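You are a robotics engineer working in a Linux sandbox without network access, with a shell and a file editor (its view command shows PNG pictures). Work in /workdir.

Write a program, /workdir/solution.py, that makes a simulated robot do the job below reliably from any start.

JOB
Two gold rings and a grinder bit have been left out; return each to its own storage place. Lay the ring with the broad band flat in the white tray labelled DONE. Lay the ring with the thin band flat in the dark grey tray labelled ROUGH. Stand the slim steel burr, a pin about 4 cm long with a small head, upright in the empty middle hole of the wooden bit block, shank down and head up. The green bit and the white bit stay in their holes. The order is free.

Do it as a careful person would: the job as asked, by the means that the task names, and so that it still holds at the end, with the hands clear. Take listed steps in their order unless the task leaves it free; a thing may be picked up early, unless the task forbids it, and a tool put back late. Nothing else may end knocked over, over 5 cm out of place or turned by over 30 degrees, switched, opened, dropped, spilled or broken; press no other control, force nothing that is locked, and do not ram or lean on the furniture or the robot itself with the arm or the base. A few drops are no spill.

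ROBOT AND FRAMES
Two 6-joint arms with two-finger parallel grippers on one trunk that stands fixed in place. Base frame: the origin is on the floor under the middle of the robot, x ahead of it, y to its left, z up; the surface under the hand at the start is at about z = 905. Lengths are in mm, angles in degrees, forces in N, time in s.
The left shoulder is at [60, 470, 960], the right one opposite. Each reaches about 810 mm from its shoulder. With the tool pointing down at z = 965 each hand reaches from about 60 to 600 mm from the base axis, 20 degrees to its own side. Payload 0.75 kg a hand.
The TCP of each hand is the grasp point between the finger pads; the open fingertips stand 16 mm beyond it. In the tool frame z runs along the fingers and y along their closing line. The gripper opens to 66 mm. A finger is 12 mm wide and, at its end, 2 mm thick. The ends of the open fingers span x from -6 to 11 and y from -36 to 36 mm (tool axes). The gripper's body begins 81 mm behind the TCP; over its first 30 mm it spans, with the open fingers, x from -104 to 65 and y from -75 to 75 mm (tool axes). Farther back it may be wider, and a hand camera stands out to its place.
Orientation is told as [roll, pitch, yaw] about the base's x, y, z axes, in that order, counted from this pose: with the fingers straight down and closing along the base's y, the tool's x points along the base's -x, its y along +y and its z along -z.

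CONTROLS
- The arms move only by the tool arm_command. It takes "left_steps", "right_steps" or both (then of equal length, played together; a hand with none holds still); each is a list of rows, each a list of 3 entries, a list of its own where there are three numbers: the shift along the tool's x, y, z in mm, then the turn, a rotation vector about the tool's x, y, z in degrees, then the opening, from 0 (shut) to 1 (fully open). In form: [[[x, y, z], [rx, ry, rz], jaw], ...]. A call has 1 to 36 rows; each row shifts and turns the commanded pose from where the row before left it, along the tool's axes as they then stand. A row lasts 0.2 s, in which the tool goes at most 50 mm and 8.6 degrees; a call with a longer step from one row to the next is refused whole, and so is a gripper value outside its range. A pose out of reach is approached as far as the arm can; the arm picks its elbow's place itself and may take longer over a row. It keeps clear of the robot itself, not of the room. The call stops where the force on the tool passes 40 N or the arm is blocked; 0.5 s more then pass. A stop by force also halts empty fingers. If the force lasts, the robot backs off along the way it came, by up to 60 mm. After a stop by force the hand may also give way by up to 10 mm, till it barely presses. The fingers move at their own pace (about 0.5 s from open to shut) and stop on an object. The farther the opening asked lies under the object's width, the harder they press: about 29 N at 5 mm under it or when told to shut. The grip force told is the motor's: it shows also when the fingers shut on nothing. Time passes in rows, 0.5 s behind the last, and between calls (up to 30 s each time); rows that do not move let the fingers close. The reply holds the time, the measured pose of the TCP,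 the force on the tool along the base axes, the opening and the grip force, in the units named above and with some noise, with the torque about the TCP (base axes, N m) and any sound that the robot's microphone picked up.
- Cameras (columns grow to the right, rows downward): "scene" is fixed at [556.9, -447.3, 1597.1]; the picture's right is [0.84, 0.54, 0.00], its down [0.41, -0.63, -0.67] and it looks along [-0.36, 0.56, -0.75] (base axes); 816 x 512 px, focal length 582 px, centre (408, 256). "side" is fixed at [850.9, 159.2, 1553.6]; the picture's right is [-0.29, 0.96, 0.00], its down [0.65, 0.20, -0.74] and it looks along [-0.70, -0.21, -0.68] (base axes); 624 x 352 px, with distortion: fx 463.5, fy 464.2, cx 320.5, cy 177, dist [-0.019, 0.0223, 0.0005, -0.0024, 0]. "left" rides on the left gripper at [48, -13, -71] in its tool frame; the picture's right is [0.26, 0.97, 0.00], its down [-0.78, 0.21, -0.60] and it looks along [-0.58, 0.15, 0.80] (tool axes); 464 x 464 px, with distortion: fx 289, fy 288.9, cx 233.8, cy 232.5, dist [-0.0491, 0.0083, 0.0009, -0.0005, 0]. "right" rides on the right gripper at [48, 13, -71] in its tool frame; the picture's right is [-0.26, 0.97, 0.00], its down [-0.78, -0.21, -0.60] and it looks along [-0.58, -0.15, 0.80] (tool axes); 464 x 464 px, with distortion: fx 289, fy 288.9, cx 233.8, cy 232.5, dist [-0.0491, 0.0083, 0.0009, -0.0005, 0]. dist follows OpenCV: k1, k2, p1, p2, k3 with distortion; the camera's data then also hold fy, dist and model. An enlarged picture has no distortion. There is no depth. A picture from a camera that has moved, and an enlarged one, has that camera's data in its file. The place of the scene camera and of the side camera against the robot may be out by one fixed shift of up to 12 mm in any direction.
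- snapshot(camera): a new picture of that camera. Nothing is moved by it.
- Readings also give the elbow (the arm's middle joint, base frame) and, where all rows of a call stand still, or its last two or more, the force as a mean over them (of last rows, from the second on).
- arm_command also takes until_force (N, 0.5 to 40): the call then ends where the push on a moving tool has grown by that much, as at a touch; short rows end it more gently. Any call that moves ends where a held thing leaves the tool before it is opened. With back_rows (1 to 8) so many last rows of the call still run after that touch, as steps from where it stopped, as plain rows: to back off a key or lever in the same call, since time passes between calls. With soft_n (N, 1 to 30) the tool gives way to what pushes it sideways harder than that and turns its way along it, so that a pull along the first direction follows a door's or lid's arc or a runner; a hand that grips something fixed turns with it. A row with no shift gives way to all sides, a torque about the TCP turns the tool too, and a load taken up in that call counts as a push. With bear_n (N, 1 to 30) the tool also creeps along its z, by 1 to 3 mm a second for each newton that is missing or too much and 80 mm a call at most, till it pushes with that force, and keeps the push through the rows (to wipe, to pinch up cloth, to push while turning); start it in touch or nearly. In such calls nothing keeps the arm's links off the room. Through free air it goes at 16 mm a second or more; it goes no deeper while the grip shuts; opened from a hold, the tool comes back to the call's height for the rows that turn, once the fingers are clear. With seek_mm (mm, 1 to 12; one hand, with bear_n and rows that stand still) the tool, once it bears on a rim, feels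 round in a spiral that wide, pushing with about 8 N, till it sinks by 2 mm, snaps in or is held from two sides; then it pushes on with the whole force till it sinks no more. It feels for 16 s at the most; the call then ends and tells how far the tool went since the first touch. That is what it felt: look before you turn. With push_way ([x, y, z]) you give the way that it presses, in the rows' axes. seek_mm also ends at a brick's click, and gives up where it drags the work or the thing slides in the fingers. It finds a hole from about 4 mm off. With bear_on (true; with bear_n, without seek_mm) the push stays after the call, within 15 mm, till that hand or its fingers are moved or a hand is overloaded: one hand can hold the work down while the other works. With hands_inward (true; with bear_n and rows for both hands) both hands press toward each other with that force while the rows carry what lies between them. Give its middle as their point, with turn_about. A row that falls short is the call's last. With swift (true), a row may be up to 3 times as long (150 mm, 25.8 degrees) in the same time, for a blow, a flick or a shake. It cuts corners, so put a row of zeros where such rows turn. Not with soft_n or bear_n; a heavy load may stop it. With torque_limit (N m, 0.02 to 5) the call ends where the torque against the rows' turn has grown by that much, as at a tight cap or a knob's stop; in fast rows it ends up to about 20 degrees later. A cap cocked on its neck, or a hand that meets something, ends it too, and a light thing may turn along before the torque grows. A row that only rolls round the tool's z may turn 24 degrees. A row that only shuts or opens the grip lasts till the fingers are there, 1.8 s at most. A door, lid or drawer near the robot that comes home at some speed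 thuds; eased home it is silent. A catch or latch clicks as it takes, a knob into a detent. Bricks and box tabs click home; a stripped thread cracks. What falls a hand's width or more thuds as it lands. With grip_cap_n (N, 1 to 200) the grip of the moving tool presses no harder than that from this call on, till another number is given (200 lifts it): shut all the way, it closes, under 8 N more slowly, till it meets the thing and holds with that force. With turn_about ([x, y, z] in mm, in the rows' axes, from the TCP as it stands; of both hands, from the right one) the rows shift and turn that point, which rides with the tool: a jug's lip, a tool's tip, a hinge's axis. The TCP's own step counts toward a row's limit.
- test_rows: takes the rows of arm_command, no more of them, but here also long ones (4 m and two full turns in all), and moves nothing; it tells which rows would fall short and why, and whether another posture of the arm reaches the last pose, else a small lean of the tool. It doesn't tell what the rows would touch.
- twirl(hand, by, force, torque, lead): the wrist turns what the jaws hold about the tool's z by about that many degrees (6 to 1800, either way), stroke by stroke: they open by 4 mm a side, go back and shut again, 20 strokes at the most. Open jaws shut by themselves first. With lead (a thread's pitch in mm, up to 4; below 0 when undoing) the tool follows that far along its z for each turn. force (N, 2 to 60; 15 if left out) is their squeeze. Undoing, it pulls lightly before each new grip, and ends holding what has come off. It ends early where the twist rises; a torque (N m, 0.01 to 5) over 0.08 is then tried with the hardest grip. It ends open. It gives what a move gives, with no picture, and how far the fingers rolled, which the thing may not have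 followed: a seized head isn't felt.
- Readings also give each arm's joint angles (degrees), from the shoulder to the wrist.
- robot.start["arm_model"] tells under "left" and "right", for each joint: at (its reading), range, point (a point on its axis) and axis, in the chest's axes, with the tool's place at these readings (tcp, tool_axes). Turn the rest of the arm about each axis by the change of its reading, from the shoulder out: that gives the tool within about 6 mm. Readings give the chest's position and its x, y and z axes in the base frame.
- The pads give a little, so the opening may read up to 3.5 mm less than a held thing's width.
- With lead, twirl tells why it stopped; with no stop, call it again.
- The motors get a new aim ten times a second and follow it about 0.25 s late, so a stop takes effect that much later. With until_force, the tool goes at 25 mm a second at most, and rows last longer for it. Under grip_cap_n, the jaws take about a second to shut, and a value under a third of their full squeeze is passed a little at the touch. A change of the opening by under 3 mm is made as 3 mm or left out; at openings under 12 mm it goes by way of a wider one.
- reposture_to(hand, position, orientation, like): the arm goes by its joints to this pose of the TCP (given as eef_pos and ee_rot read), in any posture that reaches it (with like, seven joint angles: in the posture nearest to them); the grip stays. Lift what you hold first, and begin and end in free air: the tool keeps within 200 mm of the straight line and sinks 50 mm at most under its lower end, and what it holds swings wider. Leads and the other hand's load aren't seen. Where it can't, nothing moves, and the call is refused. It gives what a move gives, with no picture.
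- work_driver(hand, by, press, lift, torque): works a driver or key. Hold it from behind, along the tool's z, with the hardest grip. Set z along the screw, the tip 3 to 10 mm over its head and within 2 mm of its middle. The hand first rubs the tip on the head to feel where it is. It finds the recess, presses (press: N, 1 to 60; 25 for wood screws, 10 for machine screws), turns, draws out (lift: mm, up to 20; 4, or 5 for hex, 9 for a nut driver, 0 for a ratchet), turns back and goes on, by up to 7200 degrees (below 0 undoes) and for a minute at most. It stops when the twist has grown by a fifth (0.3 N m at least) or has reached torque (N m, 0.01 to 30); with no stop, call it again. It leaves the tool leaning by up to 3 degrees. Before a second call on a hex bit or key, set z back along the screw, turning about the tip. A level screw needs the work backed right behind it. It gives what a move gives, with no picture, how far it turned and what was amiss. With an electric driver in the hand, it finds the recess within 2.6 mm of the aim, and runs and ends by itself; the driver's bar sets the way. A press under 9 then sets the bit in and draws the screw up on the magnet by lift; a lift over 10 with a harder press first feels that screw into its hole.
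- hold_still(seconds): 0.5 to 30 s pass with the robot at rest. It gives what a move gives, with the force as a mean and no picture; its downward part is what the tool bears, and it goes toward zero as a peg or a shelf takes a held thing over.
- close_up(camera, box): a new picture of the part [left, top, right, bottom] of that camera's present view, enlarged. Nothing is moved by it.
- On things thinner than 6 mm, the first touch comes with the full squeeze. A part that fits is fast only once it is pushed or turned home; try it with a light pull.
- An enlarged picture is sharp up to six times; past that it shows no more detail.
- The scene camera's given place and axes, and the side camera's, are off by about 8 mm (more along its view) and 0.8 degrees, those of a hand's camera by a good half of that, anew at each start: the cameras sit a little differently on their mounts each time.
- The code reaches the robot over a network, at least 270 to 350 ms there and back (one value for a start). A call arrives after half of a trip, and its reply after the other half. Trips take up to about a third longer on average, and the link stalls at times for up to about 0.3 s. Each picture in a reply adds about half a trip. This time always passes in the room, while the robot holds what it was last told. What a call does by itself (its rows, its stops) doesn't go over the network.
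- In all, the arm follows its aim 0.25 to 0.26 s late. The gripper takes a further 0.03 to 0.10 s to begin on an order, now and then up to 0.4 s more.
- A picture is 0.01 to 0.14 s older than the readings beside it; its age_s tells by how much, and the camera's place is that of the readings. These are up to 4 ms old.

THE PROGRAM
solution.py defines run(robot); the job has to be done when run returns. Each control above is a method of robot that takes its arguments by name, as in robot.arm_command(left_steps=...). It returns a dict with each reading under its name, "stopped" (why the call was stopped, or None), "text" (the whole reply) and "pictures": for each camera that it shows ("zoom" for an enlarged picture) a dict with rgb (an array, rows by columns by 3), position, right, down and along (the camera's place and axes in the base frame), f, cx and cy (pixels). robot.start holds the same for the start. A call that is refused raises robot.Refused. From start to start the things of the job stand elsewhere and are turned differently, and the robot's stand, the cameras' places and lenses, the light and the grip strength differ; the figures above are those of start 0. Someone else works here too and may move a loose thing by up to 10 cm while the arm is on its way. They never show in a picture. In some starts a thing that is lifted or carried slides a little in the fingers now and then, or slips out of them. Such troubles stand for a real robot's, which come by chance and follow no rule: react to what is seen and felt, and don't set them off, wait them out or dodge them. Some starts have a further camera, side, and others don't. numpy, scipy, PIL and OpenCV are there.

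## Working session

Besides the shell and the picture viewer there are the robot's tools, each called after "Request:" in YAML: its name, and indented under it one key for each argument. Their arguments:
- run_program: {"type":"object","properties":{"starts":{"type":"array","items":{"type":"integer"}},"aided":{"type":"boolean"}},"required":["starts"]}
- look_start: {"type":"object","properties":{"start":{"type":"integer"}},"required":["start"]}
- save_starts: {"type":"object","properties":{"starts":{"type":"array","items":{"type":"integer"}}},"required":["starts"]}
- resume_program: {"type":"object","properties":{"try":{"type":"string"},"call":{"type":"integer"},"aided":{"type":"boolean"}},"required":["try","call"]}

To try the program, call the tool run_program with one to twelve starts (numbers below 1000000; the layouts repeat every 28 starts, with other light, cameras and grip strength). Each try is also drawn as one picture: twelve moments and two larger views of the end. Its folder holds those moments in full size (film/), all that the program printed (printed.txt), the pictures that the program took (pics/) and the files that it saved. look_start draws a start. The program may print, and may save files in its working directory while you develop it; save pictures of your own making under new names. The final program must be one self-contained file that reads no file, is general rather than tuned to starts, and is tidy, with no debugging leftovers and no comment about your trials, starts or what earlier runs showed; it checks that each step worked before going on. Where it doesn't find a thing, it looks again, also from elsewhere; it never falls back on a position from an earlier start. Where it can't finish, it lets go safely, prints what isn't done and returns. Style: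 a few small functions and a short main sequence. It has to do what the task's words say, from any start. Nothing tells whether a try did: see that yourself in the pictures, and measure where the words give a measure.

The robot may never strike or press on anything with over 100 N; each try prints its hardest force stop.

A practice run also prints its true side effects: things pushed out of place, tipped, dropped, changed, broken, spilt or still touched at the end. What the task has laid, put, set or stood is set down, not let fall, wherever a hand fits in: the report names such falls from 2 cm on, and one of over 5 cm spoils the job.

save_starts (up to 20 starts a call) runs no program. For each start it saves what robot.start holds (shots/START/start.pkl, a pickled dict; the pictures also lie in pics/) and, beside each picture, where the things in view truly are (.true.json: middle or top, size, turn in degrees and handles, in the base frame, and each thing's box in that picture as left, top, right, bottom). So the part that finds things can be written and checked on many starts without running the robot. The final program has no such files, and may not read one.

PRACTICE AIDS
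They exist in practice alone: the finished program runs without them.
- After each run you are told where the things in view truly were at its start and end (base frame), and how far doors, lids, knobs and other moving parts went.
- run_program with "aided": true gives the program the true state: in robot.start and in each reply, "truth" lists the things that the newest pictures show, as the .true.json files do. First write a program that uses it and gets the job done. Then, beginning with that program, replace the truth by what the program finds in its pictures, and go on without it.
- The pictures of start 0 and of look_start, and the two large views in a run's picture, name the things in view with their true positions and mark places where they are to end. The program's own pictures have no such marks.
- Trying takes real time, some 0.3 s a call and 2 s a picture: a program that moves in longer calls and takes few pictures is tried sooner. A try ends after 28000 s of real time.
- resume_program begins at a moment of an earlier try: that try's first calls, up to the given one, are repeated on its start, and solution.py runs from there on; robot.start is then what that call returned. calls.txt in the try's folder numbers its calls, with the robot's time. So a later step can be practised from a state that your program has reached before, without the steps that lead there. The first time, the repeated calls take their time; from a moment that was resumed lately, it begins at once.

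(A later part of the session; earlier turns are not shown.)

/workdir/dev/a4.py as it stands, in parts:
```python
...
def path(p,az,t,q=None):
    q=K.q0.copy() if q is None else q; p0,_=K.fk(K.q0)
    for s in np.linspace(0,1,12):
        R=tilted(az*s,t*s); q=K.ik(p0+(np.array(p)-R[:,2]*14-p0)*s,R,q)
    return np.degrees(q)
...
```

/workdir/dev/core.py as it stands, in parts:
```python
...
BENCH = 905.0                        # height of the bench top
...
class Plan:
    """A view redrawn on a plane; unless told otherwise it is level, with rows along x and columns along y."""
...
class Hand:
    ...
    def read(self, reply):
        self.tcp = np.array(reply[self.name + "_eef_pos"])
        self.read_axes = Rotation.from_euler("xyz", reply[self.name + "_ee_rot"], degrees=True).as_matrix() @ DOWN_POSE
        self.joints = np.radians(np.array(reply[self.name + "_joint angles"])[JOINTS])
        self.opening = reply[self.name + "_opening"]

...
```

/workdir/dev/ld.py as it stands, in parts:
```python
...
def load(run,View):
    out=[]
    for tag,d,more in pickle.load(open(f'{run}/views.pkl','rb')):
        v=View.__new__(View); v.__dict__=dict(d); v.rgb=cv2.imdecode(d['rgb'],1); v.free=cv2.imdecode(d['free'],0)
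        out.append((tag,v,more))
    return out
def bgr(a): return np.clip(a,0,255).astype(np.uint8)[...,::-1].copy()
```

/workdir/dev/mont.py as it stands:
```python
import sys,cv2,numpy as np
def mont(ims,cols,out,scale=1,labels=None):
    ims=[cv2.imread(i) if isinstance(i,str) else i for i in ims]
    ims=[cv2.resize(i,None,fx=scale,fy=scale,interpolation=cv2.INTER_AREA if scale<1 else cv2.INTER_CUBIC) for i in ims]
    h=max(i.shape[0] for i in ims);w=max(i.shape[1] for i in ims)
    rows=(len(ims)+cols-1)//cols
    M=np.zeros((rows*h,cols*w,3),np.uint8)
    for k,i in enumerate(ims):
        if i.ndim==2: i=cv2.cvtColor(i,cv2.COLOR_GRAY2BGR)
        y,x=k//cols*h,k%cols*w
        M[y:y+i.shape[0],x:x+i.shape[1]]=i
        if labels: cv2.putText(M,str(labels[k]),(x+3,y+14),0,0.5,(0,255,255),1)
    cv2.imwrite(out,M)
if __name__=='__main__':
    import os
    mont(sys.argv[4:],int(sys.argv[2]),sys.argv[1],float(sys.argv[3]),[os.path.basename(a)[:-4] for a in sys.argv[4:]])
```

```bash
cd /workdir && cat dev/job.py; cat dev/ld.py dev/show.py dev/brief.py
```

```text
# ---------------------------------------------------------------- planning

HIGH, LOW = 70.0, 35.0               # fingertip heights that clear everything, and all but the bits
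BLOCK_TOP, TRAY_FLOOR = 20.0, 3.0
SLANT = -38.0                        # lean of the grasp from which the burr can be turned upright
OPENINGS = {"broad ring": 34.0, "thin ring": 34.0, "burr": 22.0}
WIDTHS = {"broad ring": (14.0, 22.0), "thin ring": (14.0, 22.0), "burr": (0.7, 3.5)}
BOXES = {"tray": [(68, 0, 2, 50, 16), (-68, 0, 2, 50, 16), (0, 48, 70, 2, 16), (0, -48, 70, 2, 16)],
         "block": [(0, 0, 45, 20, 20), (30, 0, 5, 5, 52), (-30, 0, 5, 5, 52)],
         "ring": [(0, 0, 10, 10, 6)], "burr": [(0, 0, 19, 3, 6)]}      # middle, half size and top of each part
BODY = np.vstack([grid([-33, 0, 37], np.linspace(-78, 78, 14)).reshape(-1, 2) @ np.eye(3)[:2] - 91 * UP]
                 + [[(x, y, z) for y in np.linspace(-31, 31, 6)]
                    for x, z in ((64, -87), (50, -87), (-55, -105), (-75, -112), (-95, -118), (-104, -134), (-112, -150))])


def room(poses, opening, things):
    """The least gap between the hand and these things."""
    fingers = [finger(opening, side).reshape(4, 4, 3) for side in (-1, 1)]
    body = np.vstack([BODY] + [np.linspace(f[k], f[k + 1], 6).reshape(-1, 3) for f in fingers for k in range(3)])
    points, gaps = np.vstack([pose[:3] + body @ tool_axes(*pose[3:]).T for pose in poses]), [100.0]
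    for name, thing in things.items():
        local = (points - at_height(thing.place, 0)) @ turn(thing.heading * UP)
        for x, y, half_x, half_y, top in BOXES[name.split()[-1]]:
            gaps.append(np.max(np.c_[np.abs(local[:, :2] - [x, y]) - [half_x, half_y], local[:, 2] - top], 1).min())
    return min(gaps)


def lifted(pose, height):
    return pose_at(pose, max(height, pose[2] - BENCH), *pose[3:])


def choices(hand, options, opening, things, least=0.0, over=HIGH):
    """Of some (cost, pose) options, those that have room and are in reach, the best first."""
    rated = [(cost, room([goal], opening, things), goal) for cost, goal in options]
    for cost, gap, goal in sorted(rated, key=lambda r: r[0] + 3 * max(0.0, least + 12 - r[1])):
        if gap > least and hand.reaches(lifted(goal, over), goal):
            yield goal


def first(goals, purpose):
    for goal in goals:
        return goal
    raise Trouble(f"no way was found to {purpose}")


def outward(hand, point):
    return heading_of(point - hand.shoulder)


def grasp_pose(point, heading, lean, height=0.0):
    """The pose in which the fingers' lowest part is at this point."""
    rise = TIP_HALF * abs(np.sin(np.radians(lean)))
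    return pose_at(point + way(heading) * np.clip(lean / 8.5, -4.5, 4.5), height + rise, heading, lean)


def grasps(hand, point, headings, leans):
    """Options for a grasp; an upright hand that faces away from its shoulder costs least."""
    ahead = outward(hand, point)
    return [(abs(lean) + abs(wrap(heading - ahead)) / 15, grasp_pose(point, ahead + wrap(heading - ahead), lean))
            for heading in headings for lean in leans]


# ---------------------------------------------------------------- handling

def travel(hand, goal, height=HIGH, pace=30.0):
    """Up to a safe height, across, and down to the goal."""
    if hand.tip[2] < BENCH + height - 5:
        above = lifted(hand.pose, height)
        if len(hand.route([above])) < 2:
            above[:3] -= 40 * way(outward(hand, hand.tip))
        hand.move(above, 10.0)
    hand.move(lifted(goal, height), pace)
    if goal[2] < BENCH + height:
        hand.move(goal, 10.0)


def pick(cell, hand, name, goal):
    """Straddle the thing, rest the fingertips beside it, check by sight, and grip."""
    thing = cell.things[name]
    turned, lean = goal[3] - thing.heading, goal[4]
    hand.jaw = OPENINGS[name]
    travel(hand, lifted(goal, 30.0))
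    thing = cell.sight(hand, name, 15.0)
    for height in (12.0, 6.0, 6.0, 6.0, 6.0):
        hand.move(grasp_pose(thing.place, thing.heading + turned, lean, height), 6.0)
        hand.touch()
        hand.offset = hand.offset + (goal[2] - hand.tip[2]) * UP
        thing = cell.sight(hand, name, 10.0)
        goal = grasp_pose(thing.place, thing.heading + turned, lean)
        miss = np.abs((hand.tip - goal[:3]) @ turn(goal[3] * UP))
        say('  miss', miss, hand.offset, goal[3] - hand.angles[0])
        if miss[0] < (1.2 if lean == SLANT else 2.0) and miss[1] < 3.0:
            break
        hand.nod(hand.tip[2] + 6.0)
    else:
        raise Trouble(f"the fingers do not settle beside the {name}")
    hand.grip(0.0)
    say('  opening', hand.opening)
    if not WIDTHS[name][0] < hand.opening < WIDTHS[name][1]:
        hand.grip(OPENINGS[name])
        raise Trouble(f"the {name} was not gripped")
    cell.held = name, goal
    return thing


def put_down(cell, hand, goal, height=HIGH):
    """Carry the held thing to the goal, lower it till it rests, and let go."""
    name = cell.held[0]
    travel(hand, lifted(goal, goal[2] - BENCH + 12.0), height, 15.0)
    hand.touch()
    cell.things[name] = cell.things[name]._replace(place=at_height(hand.tip, 0))
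    hand.grip(OPENINGS[name] - 4.0)
    cell.held = None
    hand.move(lifted(hand.pose, LOW), 10.0)


def recover(cell, hand):
    """After some trouble, put back what is still held and rise clear."""
    try:
        if cell.held and hand.holding:
            put_down(cell, hand, cell.held[1])
    except Trouble:
        hand.grip(OPENINGS[cell.held[0]] if cell.held else FULL_OPEN)
    if cell.held:
        cell.things[cell.held[0]] = cell.things[cell.held[0]]._replace(place=at_height(hand.tip, 0))
    cell.held = None


def carry_height(cell, hand, goal):
    """Low, unless something stands in the way."""
    steps = between([lifted(hand.pose, LOW), lifted(goal, LOW)], 15.0, 15.0)
    return LOW if room(steps, hand.opening, cell.others(cell.held[0])) > 10 else HIGH


# ---------------------------------------------------------------- the rings

def ring_is_home(cell, ring, tray):
    ring, tray = cell.things[ring], cell.things[tray]
    return bool(np.all(np.abs((ring.place - tray.place) @ turn(tray.heading * UP))[:2] < [62, 42]))


def tray_pose(cell, hand, ring, tray):
    """Where the hand sets the ring down: as near the tray's middle and as upright as it can."""
    place, heading = cell.things[tray][1:]
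    spots = [(np.hypot(x, y) / 3, place + x * way(heading) + y * way(heading + 90)) for x in (-32, -16, 0, 16, 32) for y in (-12, 0, 12)]
    options = [(far + lean, grasp_pose(spot, outward(hand, spot), lean, TRAY_FLOOR)) for far, spot in spots for lean in (0.0, 12.0, 24.0, 36.0)]
    return first(choices(hand, options, OPENINGS[ring], cell.others(ring), 3.0), f"reach into the {tray}")


def lay_ring(cell, ring, tray):
    """Bring a ring a step nearer to lying in its tray; true once it is seen there."""
    hand = cell.nearest_hand(ring, tray)
    cell.find(tray, hand)
    cell.find(ring, hand)
    if ring_is_home(cell, ring, tray):
        return True
    goal = tray_pose(cell, hand, ring, tray)
    options = grasps(hand, cell.things[ring].place, range(0, 360, 15), (0.0, 12.0, 24.0))
    pick(cell, hand, ring, first(choices(hand, options, OPENINGS[ring], cell.others(ring), -3.0), f"grasp the {ring}"))
    height = carry_height(cell, hand, goal)
    travel(hand, lifted(goal, LOW), height, 15.0)
    cell.sight(hand, tray, 20.0)
    put_down(cell, hand, tray_pose(cell, hand, ring, tray), LOW)
    return False


# ---------------------------------------------------------------- the burr

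def slanted_grasps(cell, hand, burr, least):
    return choices(hand, grasps(hand, burr.place, [burr.heading], [SLANT]), OPENINGS["burr"], cell.others("burr"), least)


def reposition_burr(cell):
    """Lay the burr where the right hand has the reach and the room to take it at a slant."""
    hand, right, others = cell.take(cell.nearest_hand("burr")), cell.hands[1], cell.others("burr")
    burr = cell.things["burr"]
    options = grasps(hand, burr.place, [burr.heading, burr.heading + 180], (0.0, 12.0, -12.0, 24.0, -24.0))
    grasp = first(choices(hand, options, OPENINGS["burr"], others, -3.0), "grasp the burr")
    turned = grasp[3] - burr.heading
    spots = [(np.linalg.norm(spot - burr.place[:2]) / 5 + abs(wrap(heading - burr.heading)) / 5, spot, heading)
             for spot in grid(range(320, 441, 20), range(-380, 1, 20)).reshape(-1, 2) for heading in range(0, 360, 20)]

    def suitable():
        for _, spot, heading in sorted(spots, key=lambda s: s[0]):
            place = at_height(spot, 0)
            rolled = [Thing(0, place + 15 * way(outward(right, place)), heading + off) for off in (-15, 15)]
            if room([pose_at(place, 0, heading + 90)], 40.0, others) > 15 and all(any(True for _ in slanted_grasps(cell, right, r, 15.0)) for r in rolled):
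                yield from choices(hand, grasps(hand, place, [heading + turned], [grasp[4]]), OPENINGS["burr"], others, 10.0)

    goal = first(suitable(), "lay the burr within reach")
    say('  reposition', grasp, goal)
    burr = pick(cell, hand, "burr", grasp)
    put_down(cell, hand, goal, carry_height(cell, hand, goal))
    cell.things["burr"] = cell.things["burr"]._replace(heading=goal[3] - turned)


class Pin:
    """The held burr: its shank's direction and end, from the fingertips in tool axes."""

    def __init__(self, hand, burr):
        self.hand, flat = hand, [1, 0, 1]
        self.shank = unit(hand.axes.T @ -(way(burr.heading) + 0.05 * UP) * flat)
        self.end = hand.axes.T @ (burr.place + 1.5 * UP - 19 * way(burr.heading) - hand.tip) * flat
        self.lean = np.degrees(np.arctan2(self.shank[0], self.shank[2])) + 2.0

    @property
    def point(self):
        return self.hand.tip + self.hand.axes @ self.end

    def measure(self, view, within):
        found = shank_end_in(view, self.end, self.shank, within)
        say('  end', found.place, round(found.score, 2))
        if found.score < 0.45:
            raise Trouble("the burr's shank is not where it should be")
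        self.end = found.place

    def pose(self, point, heading):
        """The hand's pose in which the burr is upright with its end at this point."""
        return np.r_[point - tool_axes(heading, self.lean) @ self.end, heading, self.lean]

    def nod(self, height):
        self.hand.nod(height + self.hand.tip[2] - self.point[2])

    def landing(self, height):
        """Where the end comes down when the shoulder alone moves."""
        axis = self.hand.chain.pose(self.hand.joints)[2][3:, 1]
        return hit(self.point, np.cross(axis, self.point - self.hand.shoulder), height)


def see_hole(hand, around, within):
    view = keep('hole', hand.look(around, within + 8), P=around)
    hole = hole_in(view, around, within)
    say('  hole', hole.place, round(hole.score, 2))
    if hole.score < 0.55:
        raise Trouble("the block's empty hole is not in sight")
    return hole.place, view


def gauge_hole(hand, pin, hole, heading):
    """Sight the hole from two heights, then feel the block's top beside it."""
    sights = []
    for height, within in ((45.0, 20.0), (20.0, 14.0)):
        hand.move(pin.pose(hole + height * UP, heading), 12.0)
        hole, view = see_hole(hand, hole, within)
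        sights.append((view.place, unit(hole - view.place)))
    pin.measure(view := hand.look(pin.point, 13.0), (6.0, 2.0))
    hole = nearest_to(sights)
    hand.move(pin.pose(hole + 6 * way(heading + 90) + 8 * UP, heading), 5.0)
    hand.touch(2.0, 22.0)
    say('  triang', hole, 'touch', pin.point)
    return hit(*sights[-1], pin.point[2])


def peck(hand, pin, hole, heading):
    """Line the shank up over the hole and lower it, again and again till it slips in."""
    for beyond in (0.3, 0.9, -0.3, 0.3, 1.4, 0.6, -0.8, 0.0, 1.0):
        pin.nod(hole[2] + 6.0)
        hole, view = see_hole(hand, hole, 5.0)
        if np.linalg.norm(pin.point - hole) < 9:
            pin.measure(view, (1.5, 1.5))
        for _ in range(8):
            miss = pin.landing(hole[2]) - hole - beyond * way(heading)
            if np.linalg.norm(miss) < 0.45:
                break
            hand.shift((hole[2] + 6.0 - pin.point[2]) * UP - miss, 3.0)
        for _ in range(3):
            if pin.point[2] > hole[2] + 1.0:
                pin.nod(hole[2] - 2.5)
        say('  peck', beyond, (pin.point - hole) @ turn(heading * UP), tr())
        if pin.point[2] < hole[2] - 1.5:
            pin.nod(min(hole[2] - 6.0, pin.point[2] - 1.5))
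            if pin.point[2] < hole[2] - 3.5:
                return hole
        else:
            hole = hit(view.place, hole - view.place, (hole[2] + pin.point[2]) / 2)
    raise Trouble("the burr does not go into the hole")


def insert_burr(cell, hand, grasp):
    pin, block = Pin(hand, pick(cell, hand, "burr", grasp)), cell.things["block"]
    hand.move(lifted(hand.pose, 25.0), 8.0)
    pin.measure(keep('lifted', hand.look(pin.point, 13.0)), (7.0, 4.0))
    hole, ahead = at_height(block.place, BLOCK_TOP), outward(hand, block.place)
    headings = [(abs(off), ahead + wrap(block.heading + side + off - ahead)) for side in (-90, 90) for off in range(-35, 36, 5)]
    options = [(off / 2 + max(0, 45 - abs(heading - ahead)) / 2 + abs(heading - ahead) / 30, pin.pose(hole, heading))
               for off, heading in headings]
    heading = first(choices(hand, options, 13.0, cell.others("burr"), 1.0, HIGH + 15), "reach the hole")[3]
    say('  heading', heading, 'ahead', ahead, 'block', block.heading)
    travel(hand, pin.pose(hole + 45 * UP, heading), HIGH + 5, 12.0)
    hole = peck(hand, pin, gauge_hole(hand, pin, hole, heading), heading)
    say('  in', pin.point - hole, tr())
    hand.grip(13.0)
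    cell.held = None
    cell.things["burr"] = Thing(0.0, at_height(hole, 0), 0.0)
    hand.shift(5 * UP - 18 * way(heading), 5.0)


def stand_burr(cell):
    """Bring the burr a step nearer to standing in the block; true once it is seen there."""
    cell.find("block", cell.hands[1])
    if cell.burr_stands():
        return True
    burr = cell.find("burr", cell.nearest_hand("burr"))
    grasp = next(slanted_grasps(cell, cell.hands[1], burr, 5.0), None)
    if grasp is None:
        reposition_burr(cell)
    else:
        insert_burr(cell, cell.take(cell.hands[1]), grasp)
    return False


def persist(cell, step, tries):
    for _ in range(tries):
        try:
            if step():
                return True
        except Trouble as trouble:
            say('TROUBLE', trouble, tr())
            recover(cell, cell.active)
    return False


def run(robot):
    cell = Cell(robot)
    cell.survey(calibrate=True)
    jobs = {"the broad ring is not in the white tray": lambda: lay_ring(cell, "broad ring", "white tray"),
            "the thin ring is not in the grey tray": lambda: lay_ring(cell, "thin ring", "grey tray"),
            "the burr does not stand in the block": lambda: stand_burr(cell)}
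    for lack, step in jobs.items():
        say('JOB', lack)
        if not persist(cell, step, 7):
            print(f"Not done: {lack}.")
    cell.take(None)
import pickle,cv2,numpy as np,sys,glob
sys.path.insert(0,'/workdir/dev')
from mont import mont
np.set_printoptions(precision=2,suppress=True,linewidth=200)
def load(run,View):
    out=[]
    for tag,d,more in pickle.load(open(f'{run}/views.pkl','rb')):
        v=View.__new__(View); v.__dict__=dict(d); v.rgb=cv2.imdecode(d['rgb'],1); v.free=cv2.imdecode(d['free'],0)
        out.append((tag,v,more))
    return out
def bgr(a): return np.clip(a,0,255).astype(np.uint8)[...,::-1].copy()
import sys; sys.path.insert(0,'/workdir/dev')
from ld import *
class View: pass
cols=int(sys.argv[1]); scale=float(sys.argv[2]); tags=sys.argv[3].split(','); ims=[];lab=[]
for r in sys.argv[4:]:
    for k,(tag,v,m) in enumerate(load(r,View)):
        if tags==['*'] or any(tag.startswith(t) for t in tags): ims.append(bgr(v.rgb)); lab.append(f'{r.split("start")[-1]}:{k} {tag}')
mont(ims,cols,'/workdir/out/m1.png',scale,lab); print(len(ims))
import sys,re
for r in sys.argv[1:]:
    out=[]
    for l in open(r+'/log.txt'):
        l=l.strip()
        if l.startswith('JOB'): out.append('|')
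        elif l.startswith('miss'): out.append('m')
        elif l.startswith('opening'): out.append('G'+l.split()[1])
        elif l.startswith('reposition'): out.append('R')
        elif l.startswith('peck'):
            m=re.search(r', (\d+)\)$',l); out.append('p'+(m.group(1) if m else ''))
        elif l.startswith('in '): out.append('IN')
        elif l.startswith('TROUBLE'): out.append('<'+l[8:60].split('([')[0]+'>')
        elif l.startswith(('STOP','NOTE','MOVED','MIS','Traceback','SURVEY')): out.append('{'+l[:110]+'}')
        elif l.startswith('real'): out.append(l[10:])
    print(r.split('start')[-1]+':',' '.join(out))
```

```bash
cd /workdir && cat runs/017_start7/log.txt | cut -c1-200; ls runs/017_start7 runs/017_start7/pics | head -30; cat shots/0/pics/000_scene.true.json | head -60
```

```text
mounts [[-0.85 -5.48 -2.25]
 [-0.86 -5.4  -2.1 ]
 [-7.59 -3.5   1.46]
 [-0.86 -5.5  -2.1 ]]
bias [ 1.49  1.71 -4.24  5.53] [103, 90, 1, 76, 5, 84]
mounts [[-2.81 -1.69  0.8 ]
 [-2.7  -1.83  0.67]
 [-2.7  -1.8   0.79]
 [-2.75 -1.81  0.78]]
bias [0.49 0.73 0.07 1.75] [85, 55, 8, 81, 10, 100]
JOB the broad ring is not in the white tray
  close broad ring 0.82 [272.67 108.29 905.  ] 0.0
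  sight broad ring 0.65 [271.52 114.46 905.  ] 0.0
   lags [-0.58  1.92  4.32]
  sight broad ring 0.8 [269.08 116.22 905.  ] 0.0
  miss [1.89 0.91 0.09] [ 0.    0.   -2.02] 0.0
  opening 19.7
   lags [ 0.21  0.13 -0.55 -0.34  1.96  4.36]
  close broad ring 0.9 [403.94 292.46 905.  ] 0.0
JOB the thin ring is not in the grey tray
  close thin ring 0.86 [359.44 -24.54 905.  ] 0.0
  sight thin ring 0.81 [360.37 -23.88 905.  ] 0.0
   lags [-1.2  2.7  3.3  6. ]
  sight thin ring 0.87 [356.04 -22.67 905.  ] 0.0
  miss [3.41 0.84 0.28] [ 0.    0.   -7.88] 0.0
   lags [2.4  3.6  1.79 4.29 6.79]
  sight thin ring 0.84 [358.54 -23.07 905.  ] 0.0
  miss [4.26 0.04 0.16] [ 0.    0.   -4.08] 0.0
   lags [3.   4.5  2.6  5.39 7.59]
  sight thin ring 0.83 [358.9  -23.02 905.  ] 0.0
  miss [0.25 0.08 0.17] [ 0.    0.   -4.08] 0.0
  opening 18.5
   lags [1.6 3.  1.1 3.6 6.9]
  close thin ring 0.85 [440.76  -2.03 905.  ] 0.0
JOB the burr does not stand in the block
  block hole 0.6 [-11.62  -9.64  20.  ]
  close burr 0.6 [341.4  -96.73 905.  ] 3.1
  reposition [341.4  -96.73 905.     3.07   0.  ] [ 340. -140.  905.  -20.    0.]
  sight burr 0.49 [339.92 -98.26 905.  ] 2.8
   lags [-0.3  -1.88 -0.37 -0.87  1.63]
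  sight burr 0.55 [338.86 -98.28 905.  ] 2.0
  miss [0.8  0.88 0.01] [0.   0.   0.07] -0.7156679928302765
  opening 1.4
   lags [-0.89 -0.68 -0.28 -0.77  1.44  3.64]
  block hole 0.62 [-13.95 -10.01  20.  ]
  close burr 0.53 [ 340.21 -139.05  905.  ] 165.1
  sight burr 0.31 [ 338.04 -135.79  905.  ] 159.4
   lags [-0.4   0.48  1.28  0.47  3.53]
  sight burr 0.42 [ 337.03 -137.59  905.  ] 162.8
  miss [1.26 2.82 0.66] [ 0.    0.   -1.37] 3.408329129219055
   lags [0.88 1.66 3.1  5.54]
  sight burr 0.42 [ 336.91 -137.81  905.  ] 162.6
  miss [1.56 1.54 0.16] [ 0.    0.   -0.69] -0.23754552751779556
   lags [0.08 0.28 2.7  5.2 ]
  sight burr 0.41 [ 337.06 -137.8   905.  ] 162.6
  miss [1.05 0.22 0.44] [ 0.    0.   -0.85] 0.02723545767366886
  opening 1.4
  end [11.15 -0.42 10.23] 0.53
  heading 122.99999999999999 ahead 40.646343584467544 block 33.0
  hole [ 312.13 -255.89  925.  ] 0.92
  hole [ 313.3  -256.25  925.  ] 0.93
  end [11.22 -0.73 10.24] 0.52
   lags [-1.28  0.54  1.04  0.7   2.37]
  triang [ 311.13 -252.07  922.02] touch [ 305.19 -255.61  922.43]
  hole [ 311.9  -252.28  922.43] 0.88
  end [11.26 -0.48 10.32] 0.62
  peck 0.3 [ 0.01  0.6  -2.72] ([314.0, -253.0, 941.0], 178)
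   MOVED wooden bit block [313.0, -253.0, 915.0] [315.0, -253.0, 923.0]
  hole [ 313.02 -252.09  922.43] 0.91
  end [11.05 -0.18 10.19] 0.68
  peck 0.9 [ 0.52  0.61 -2.77] ([315.0, -253.0, 941.0], 178)
  hole [ 313.47 -252.6   922.43] 0.89
  end [10.97 -0.15 10.13] 0.62
  peck -0.3 [-0.02 -0.01 -2.77] ([316.0, -253.0, 941.0], 178)
  hole [ 317.24 -255.23  922.43] 0.37
TROUBLE the block's empty hole is not in sight ([317.0, -253.0, 947.0], 178)
   lags [-1.22 -0.34 -0.85  0.25  2.77]
  block hole 0.51 [-14.09  -5.68  20.  ]
  close burr 0.52 [ 337.11 -139.73  905.  ] 166.2
  sight burr 0.3 [ 337.27 -136.45  905.  ] 166.0
   lags [-0.14  1.56 -0.15  0.15  2.57  5.01]
  sight burr 0.41 [ 336.1  -137.43  905.  ] 162.9
  miss [0.49 2.08 0.01] [ 0.    0.   -1.06] -3.014984750188887
  opening 1.9
  end [10.93 -0.27 10.14] 0.55
  heading 117.00000000000001 ahead 40.05900358334215 block 27.0
  hole [ 315.69 -255.61  925.  ] 0.94
  hole [ 316.36 -257.22  925.  ] 0.9
  end [10.78 -0.4   9.99] 0.56
   lags [0.1  0.72 0.54 1.49 3.43]
  triang [ 314.58 -252.38  922.05] touch [ 307.84 -254.53  922.52]
  hole [ 315.22 -253.78  922.52] 0.77
  end [10.65 -0.3   9.9 ] 0.7
  peck 0.3 [ 0.03  0.17 -1.58] ([317.0, -254.0, 942.0], 179)
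  hole [ 315.01 -253.64  922.52] 0.89
  end [10.82 -0.5  10.01] 0.66
  peck 0.9 [ 1.05  0.38 -1.77] ([316.0, -254.0, 942.0], 179)
  hole [ 315.06 -253.32  922.52] 0.89
  end [10.8  -0.39 10.01] 0.71
  peck -0.3 [-0.14  0.32 -2.79] ([317.0, -254.0, 941.0], 179)
  hole [ 315.36 -253.58  922.52] 0.88
  end [10.76 -0.32  9.99] 0.69
  peck 0.3 [ 0.94  0.17 -2.88] ([317.0, -253.0, 942.0], 179)
  hole [ 315.49 -253.45  922.52] 0.88
  end [10.86 -0.44 10.05] 0.75
  peck 1.4 [ 0.84  0.02 -3.25] ([317.0, -253.0, 941.0], 179)
  hole [ 316.17 -252.89  922.52] 0.86
  end [10.84 -0.42 10.04] 0.74
  peck 0.6 [ 0.78  0.31 -1.97] ([318.0, -253.0, 942.0], 179)
  in [-0.54  1.66 -3.58] ([318.0, -252.0, 941.0], 179)
  block hole 0.7 [ 9.    6.26 20.  ]
  close burr 0.26 [ 309.84 -253.94  905.  ] 23.4
TROUBLE burr not seen ([318.0, -252.0, 941.0], 179)
  block hole 0.65 [ 8.22  5.8  20.  ]
  close burr 0.27 [ 311.1  -253.09  905.  ] 22.8
TROUBLE burr not seen ([318.0, -252.0, 941.0], 179)
  block hole 0.68 [ 8.32  5.51 20.  ]
  close burr 0.26 [ 310.32 -253.68  905.  ] 23.3
TROUBLE burr not seen ([318.0, -252.0, 941.0], 179)
  block hole 0.67 [ 8.23  5.89 20.  ]
  close burr 0.28 [ 311.56 -253.27  905.  ] 23.3
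TROUBLE burr not seen ([318.0, -252.0, 941.0], 179)
real time 917 cpu 45
runs/017_start7:
calls.txt
film
film.png
log.txt
pics
printed.txt
solution.py
views.pkl

runs/017_start7/pics:
000_left.json
000_left.png
000_right.json
000_right.png
000_scene.json
000_scene.png
000_side.json
000_side.png
005_left.json
005_left.png
008_left.json
008_left.png
010_left.json
010_left.png
013_left.json
013_left.png
017_right.json
017_right.png
020_right.json
{"time_s": 0.0, "things": [{"name": "broad cast ring", "centre": [262.0, 132.0, 908.0], "size": [21.0, 19.0, 6.0], "yaw": 68.0, "tilt": 0, "foot_top_z": [905.0, 911.0], "box": [440, 247, 452, 258]}, {"name": "white ring tray", "top": [378.0, 236.0, 908.0], "size": [116.0, 76.0], "yaw": -33.0}, {"name": "rough ring", "centre": [304.0, 18.0, 907.0], "size": [21.0, 19.0, 4.0], "yaw": -85.0, "tilt": 0, "foot_top_z": [905.0, 909.0], "box": [426, 305, 439, 317]}, {"name": "grey ring tray", "top": [414.0, 20.0, 908.0], "size": [116.0, 76.0], "yaw": -82.0}, {"name": "steel burr bit", "centre": [339.0, -100.0, 908.0], "size": [6.0, 6.0, 38.0], "yaw": 90.0, "tilt": 87, "foot_top_z": [903.0, 912.0], "box": [397, 374, 421, 387]}, {"name": "bit block middle hole", "top": [443.0, -192.0, 915.0], "size": [4.0, 4.0], "yaw": -136.0}, {"name": "white ring tray", "centre": [378.0, 236.0, 913.0], "size": [140.0, 100.0, 16.0], "yaw": -33.0, "tilt": 0, "foot_top_z": [905.0, 921.0], "box": [494, 203, 587, 277]}, {"name": "white felt bob", "centre": [421.0, -213.0, 935.0], "size": [10.0, 10.0, 40.0], "yaw": -137.0, "tilt": 0, "foot_top_z": [915.0, 955.0], "box": [413, 465, 421, 479]}, {"name": "grey ring tray", "centre": [414.0, 20.0, 913.0], "size": [140.0, 100.0, 16.0], "yaw": -82.0, "tilt": 0, "foot_top_z": [905.0, 921.0], "box": [450, 293, 546, 391]},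 {"name": "green rubber point", "centre": [463.0, -171.0, 936.0], "size": [6.0, 6.0, 41.0], "yaw": -136.0, "tilt": 4, "foot_top_z": [915.0, 956.0], "box": [463, 455, 469, 470]}, {"name": "wooden bit block", "centre": [443.0, -192.0, 915.0], "size": [90.0, 40.0, 20.0], "yaw": -136.0, "tilt": 0, "foot_top_z": [905.0, 925.0], "box": [402, 451, 482, 502]}, {"name": "wooden ring stick", "centre": [518.0, 60.0, 916.0], "size": [200.0, 22.0, 22.0], "yaw": 94.0, "tilt": 9, "foot_top_z": [903.0, 928.0], "box": [548, 302, 603, 416]}, {"name": "blow gun trigger", "centre": [522.0, -213.0, 914.0], "handles": [[518.0, -226.0, 914.0]], "moves": "turns", "axis": [0.0, 0.0, 1.0], "pivot": [528.0, -187.0, 914.0], "now": -0.0, "shut_open": [0.0, 14.0]}, {"name": "yellow polishing cloth", "centre": [602.0, 202.0, 906.0], "corners": [[519.0, 283.0, 908.0], [522.0, 117.0, 906.0], [690.0, 118.0, 906.0], [686.0, 285.0, 907.0]], "top_z": 908.0, "own_corners": [[690.0, 118.0, 906.0], [686.0, 285.0, 907.0], [519.0, 283.0, 908.0], [522.0, 117.0, 906.0]], "lies_open": 1.0, "box": [595, 257, 738, 385]}, {"name": "blue blow gun", "centre": [546.0, -185.0, 914.0], "size": [174.0, 41.0, 18.0], "yaw": 90.0, "tilt": 0, "foot_top_z": [905.0, 923.0], "box": [507, 464, 567, 512]}, {"name": "red rouge bar", "centre": [600.0, -10.0, 916.0], "size": [75.0, 26.0, 22.0], "yaw": 100.0, "tilt": 0, "foot_top_z": [905.0, 927.0], "box": [603, 392, 636, 454]}]}
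```

View /workdir/start0/pics/000_scene.png

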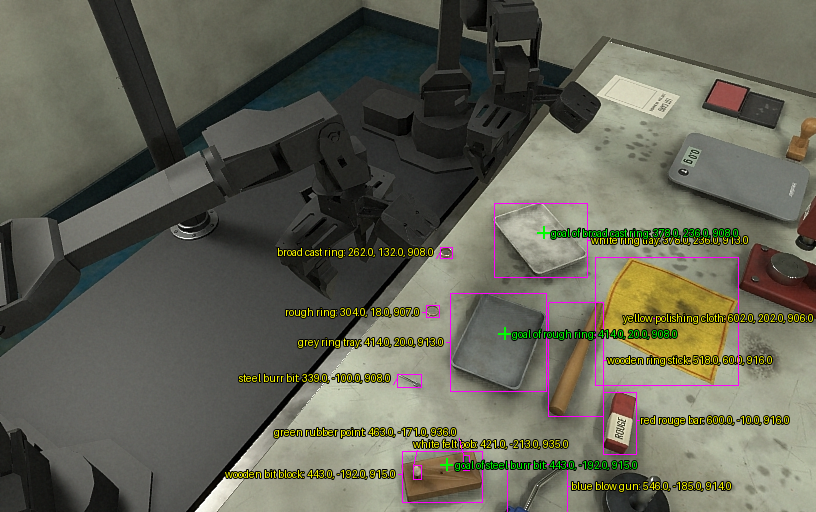

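```bash
cd /workdir && python3 dev/show.py 4 0.9 survey runs/017_start7 runs/017_start2 && cat dev/mont.py
```

```text
16
import sys,cv2,numpy as np
def mont(ims,cols,out,scale=1,labels=None):
    ims=[cv2.imread(i) if isinstance(i,str) else i for i in ims]
    ims=[cv2.resize(i,None,fx=scale,fy=scale,interpolation=cv2.INTER_AREA if scale<1 else cv2.INTER_CUBIC) for i in ims]
    h=max(i.shape[0] for i in ims);w=max(i.shape[1] for i in ims)
    rows=(len(ims)+cols-1)//cols
    M=np.zeros((rows*h,cols*w,3),np.uint8)
    for k,i in enumerate(ims):
        if i.ndim==2: i=cv2.cvtColor(i,cv2.COLOR_GRAY2BGR)
        y,x=k//cols*h,k%cols*w
        M[y:y+i.shape[0],x:x+i.shape[1]]=i
        if labels: cv2.putText(M,str(labels[k]),(x+3,y+14),0,0.5,(0,255,255),1)
    cv2.imwrite(out,M)
if __name__=='__main__':
    import os
    mont(sys.argv[4:],int(sys.argv[2]),sys.argv[1],float(sys.argv[3]),[os.path.basename(a)[:-4] for a in sys.argv[4:]])
```

View /workdir/out/m1.png

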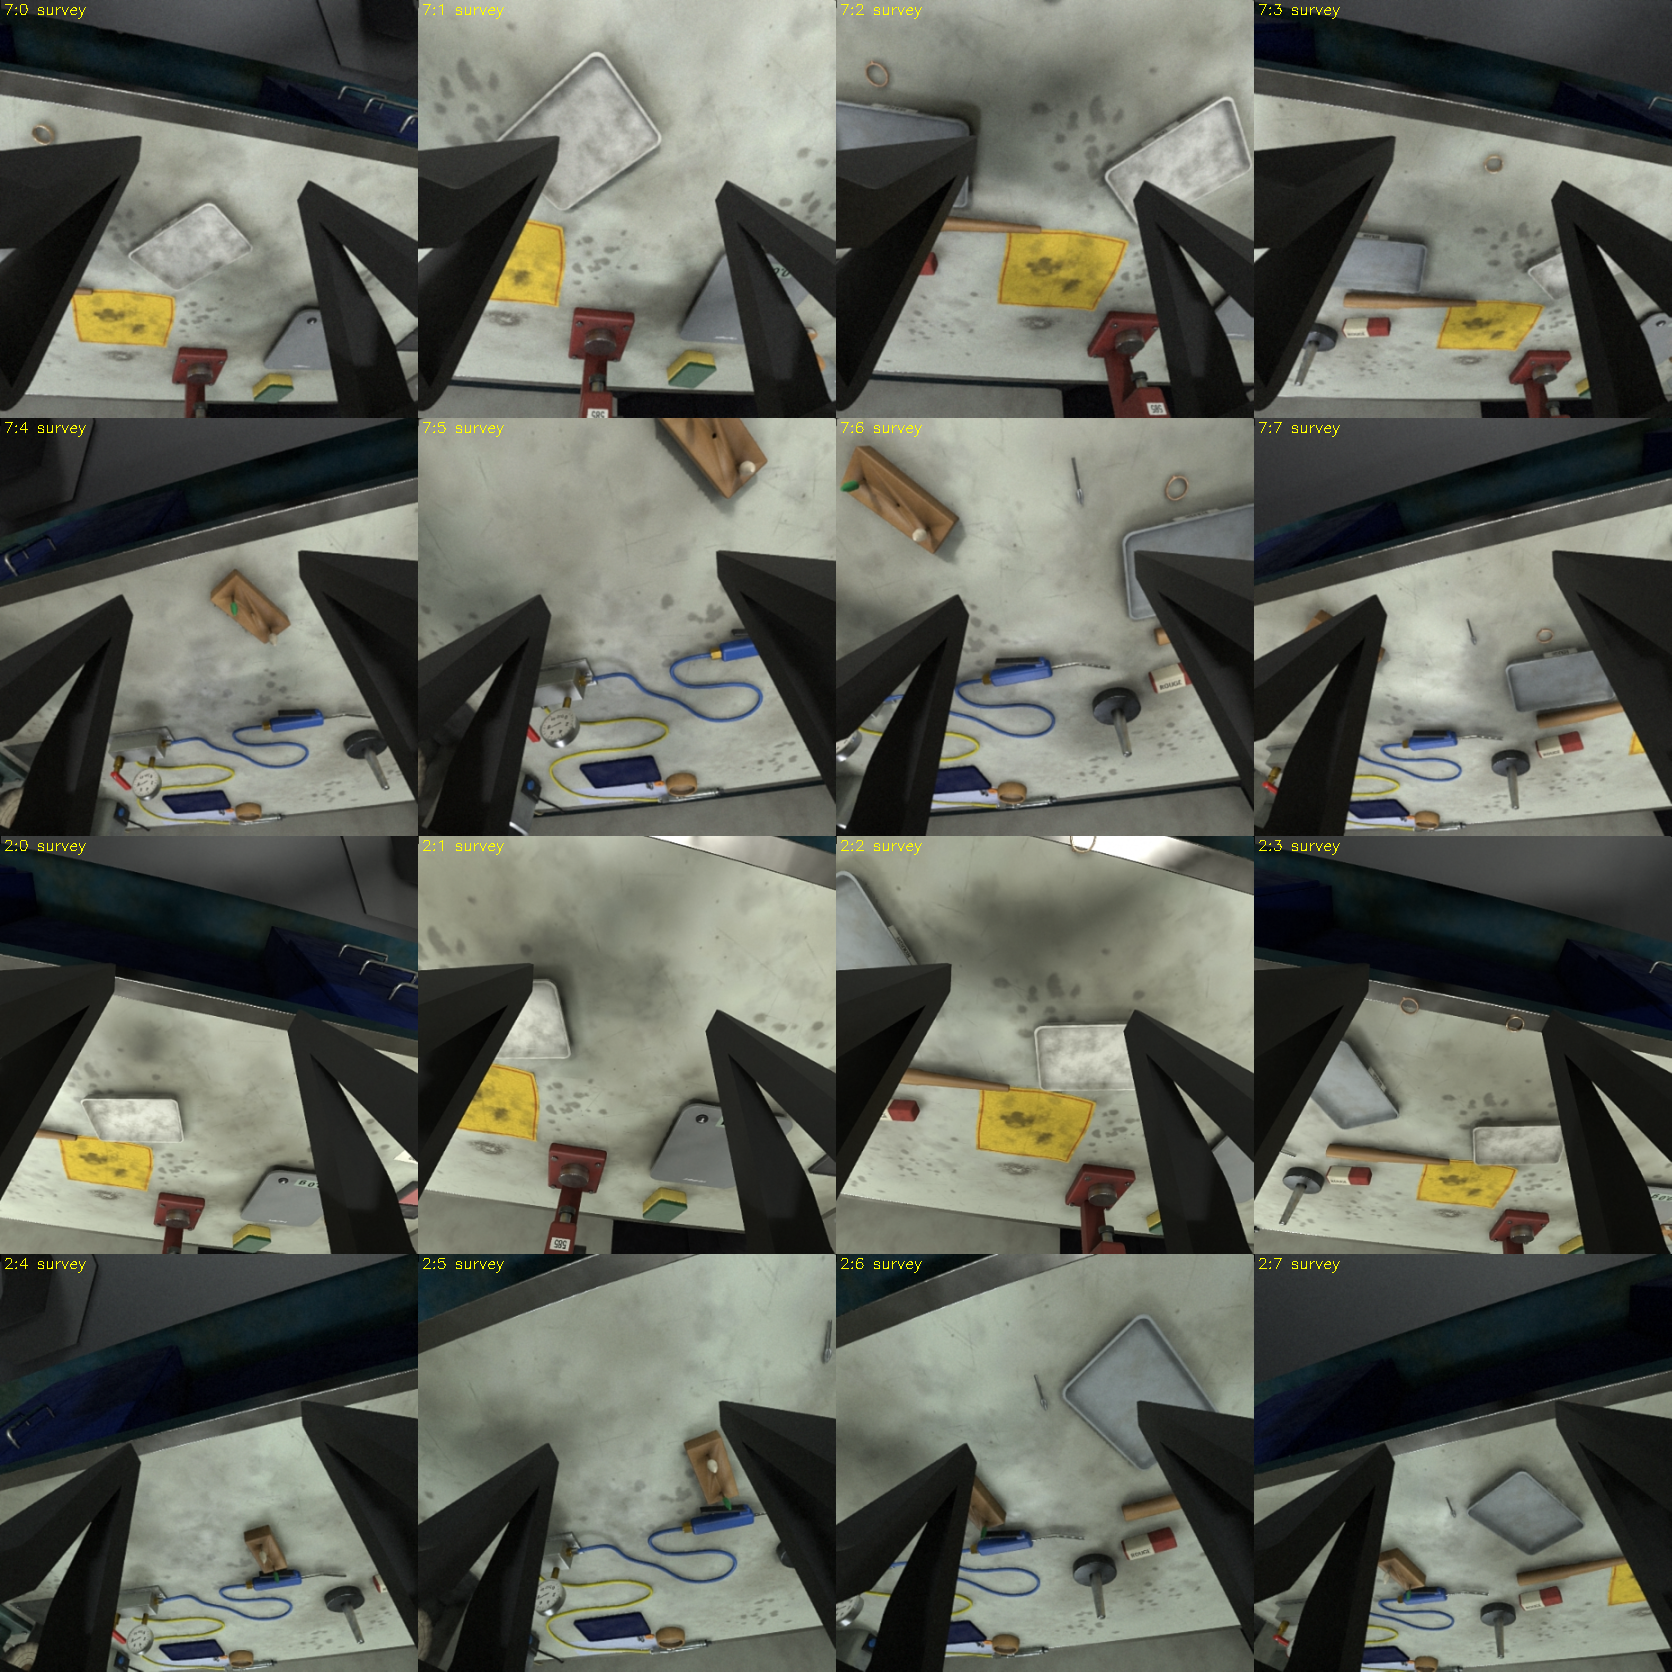

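```bash
cd /workdir && grep -h " find \|MOVED" runs/01[67]*/log.txt | cut -c1-150; cat > dev/b1.py <<'E'
import sys; sys.path.insert(0,'/workdir/dev')
from ld import *
say=lambda *a:None
exec(open('/workdir/dev/core.py').read()); exec(open('/workdir/dev/see.py').read())
runs=sorted(glob.glob('/workdir/runs/01[67]_start*'))
ims=[];lab=[]
for r in runs[:int(sys.argv[1])]:
    L=load(r,View)
    for h in ('left','right'):
        vs=[v for t,v,m in L if t=='survey' and m['hand']==h][:4]
        ps=[Plan(v,np.array([380,(190 if h=='left' else -190),BENCH+8]),(180,290),1.0) for v in vs]
        w=np.array([p.seen/np.linalg.norm(p.points-v.place,axis=-1)**8*1e16 for p,v in zip(ps,vs)])[...,None]
        im=(w*np.array([p.rgb for p in ps])).sum(0)/(w.sum(0)+1e-12)
        ims.append(bgr(im)[::-1,::-1]); lab.append(r.split('/')[-1]+h)
mont(ims,4,'/workdir/out/m1.png',0.75,lab)
E
python3 dev/b1.py 10
```

```text
 find broad ring [233.  83. 905.] off [0. 0. 0.]
 find white tray [419. 315. 905.] off [0. 0. 0.]
 find broad ring [421. 314. 905.] off [ 1.93 -0.92  0.  ]
 find thin ring [271.   9. 905.] off [0. 0. 0.]
 find thin ring [277.  12. 905.] off [ 7.66 -0.79  0.  ]
 find grey tray [440.   0. 905.] off [0. 0. 0.]
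 find broad ring [313. 169. 905.] off [0. 0. 0.]
 find white tray [425. 340. 905.] off [0. 0. 0.]
 find broad ring [423. 344. 905.] off [-0.03  3.46  0.  ]
 find thin ring [330.  21. 905.] off [0. 0. 0.]
 find grey tray [461.  84. 905.] off [0. 0. 0.]
 find thin ring [462.  85. 905.] off [0.32 1.13 0.  ]
 find burr [389. -50. 905.] off [0. 0. 0.]
 find burr [378. -39. 905.] off [-2.86  1.74  0.  ]
 find block [ 408. -138.  905.] off [0. 0. 0.]
 find broad ring [254. 128. 905.] off [0. 0. 0.]
 find white tray [412. 274. 905.] off [0. 0. 0.]
 find broad ring [409. 273. 905.] off [-1.31 -2.54  0.  ]
 find thin ring [299.  10. 905.] off [0. 0. 0.]
 find thin ring [299.  10. 905.] off [-2.53  9.78  0.  ]
 find grey tray [411. -31. 905.] off [0. 0. 0.]
 find broad ring [271. 143. 905.] off [0. 0. 0.]
 find broad ring [271. 143. 905.] off [-2.   13.26  0.  ]
 find broad ring [271. 143. 905.] off [-0.43 14.63  0.  ]
 find broad ring [271. 143. 905.] off [ 0.1  14.63  0.  ]
 find broad ring [271. 143. 905.] off [ 0.56 14.63  0.  ]
 find broad ring [271. 143. 905.] off [-0.3  14.63  0.  ]
 find broad ring [271. 143. 905.] off [-0.17 14.63  0.  ]
 find thin ring [283.  11. 905.] off [0. 0. 0.]
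 find thin ring [283.  11. 905.] off [0. 0. 0.]
 find thin ring [283.  11. 905.] off [0. 0. 0.]
 find thin ring [283.  11. 905.] off [0. 0. 0.]
 find thin ring [283.  11. 905.] off [0. 0. 0.]
 find thin ring [283.  11. 905.] off [0. 0. 0.]
 find thin ring [283.  11. 905.] off [0. 0. 0.]
 find burr [339. -50. 905.] off [0. 0. 0.]
 find burr [339. -65. 905.] off [-0.15 -4.24  0.  ]
 find block [ 414. -149.  905.] off [0. 0. 0.]
 find burr [340. -66. 905.] off [ 2.49 -6.98  0.  ]
 find block [ 414. -149.  905.] off [0. 0. 0.]
 find burr [340. -67. 905.] off [ 0.99 -6.14  0.  ]
 find block [ 414. -149.  905.] off [0. 0. 0.]
 find burr [340. -67. 905.] off [ 1.94 -5.16  0.  ]
 find block [ 414. -149.  905.] off [0. 0. 0.]
 find burr [342. -70. 905.] off [ 3.24 -6.84  0.  ]
 find block [ 414. -149.  905.] off [0. 0. 0.]
 find burr [342. -71. 905.] off [ 1.59 -5.93  0.  ]
 find block [ 414. -149.  905.] off [0. 0. 0.]
   MOVED wooden bit block [313.0, -253.0, 915.0] [315.0, -253.0, 923.0]
```

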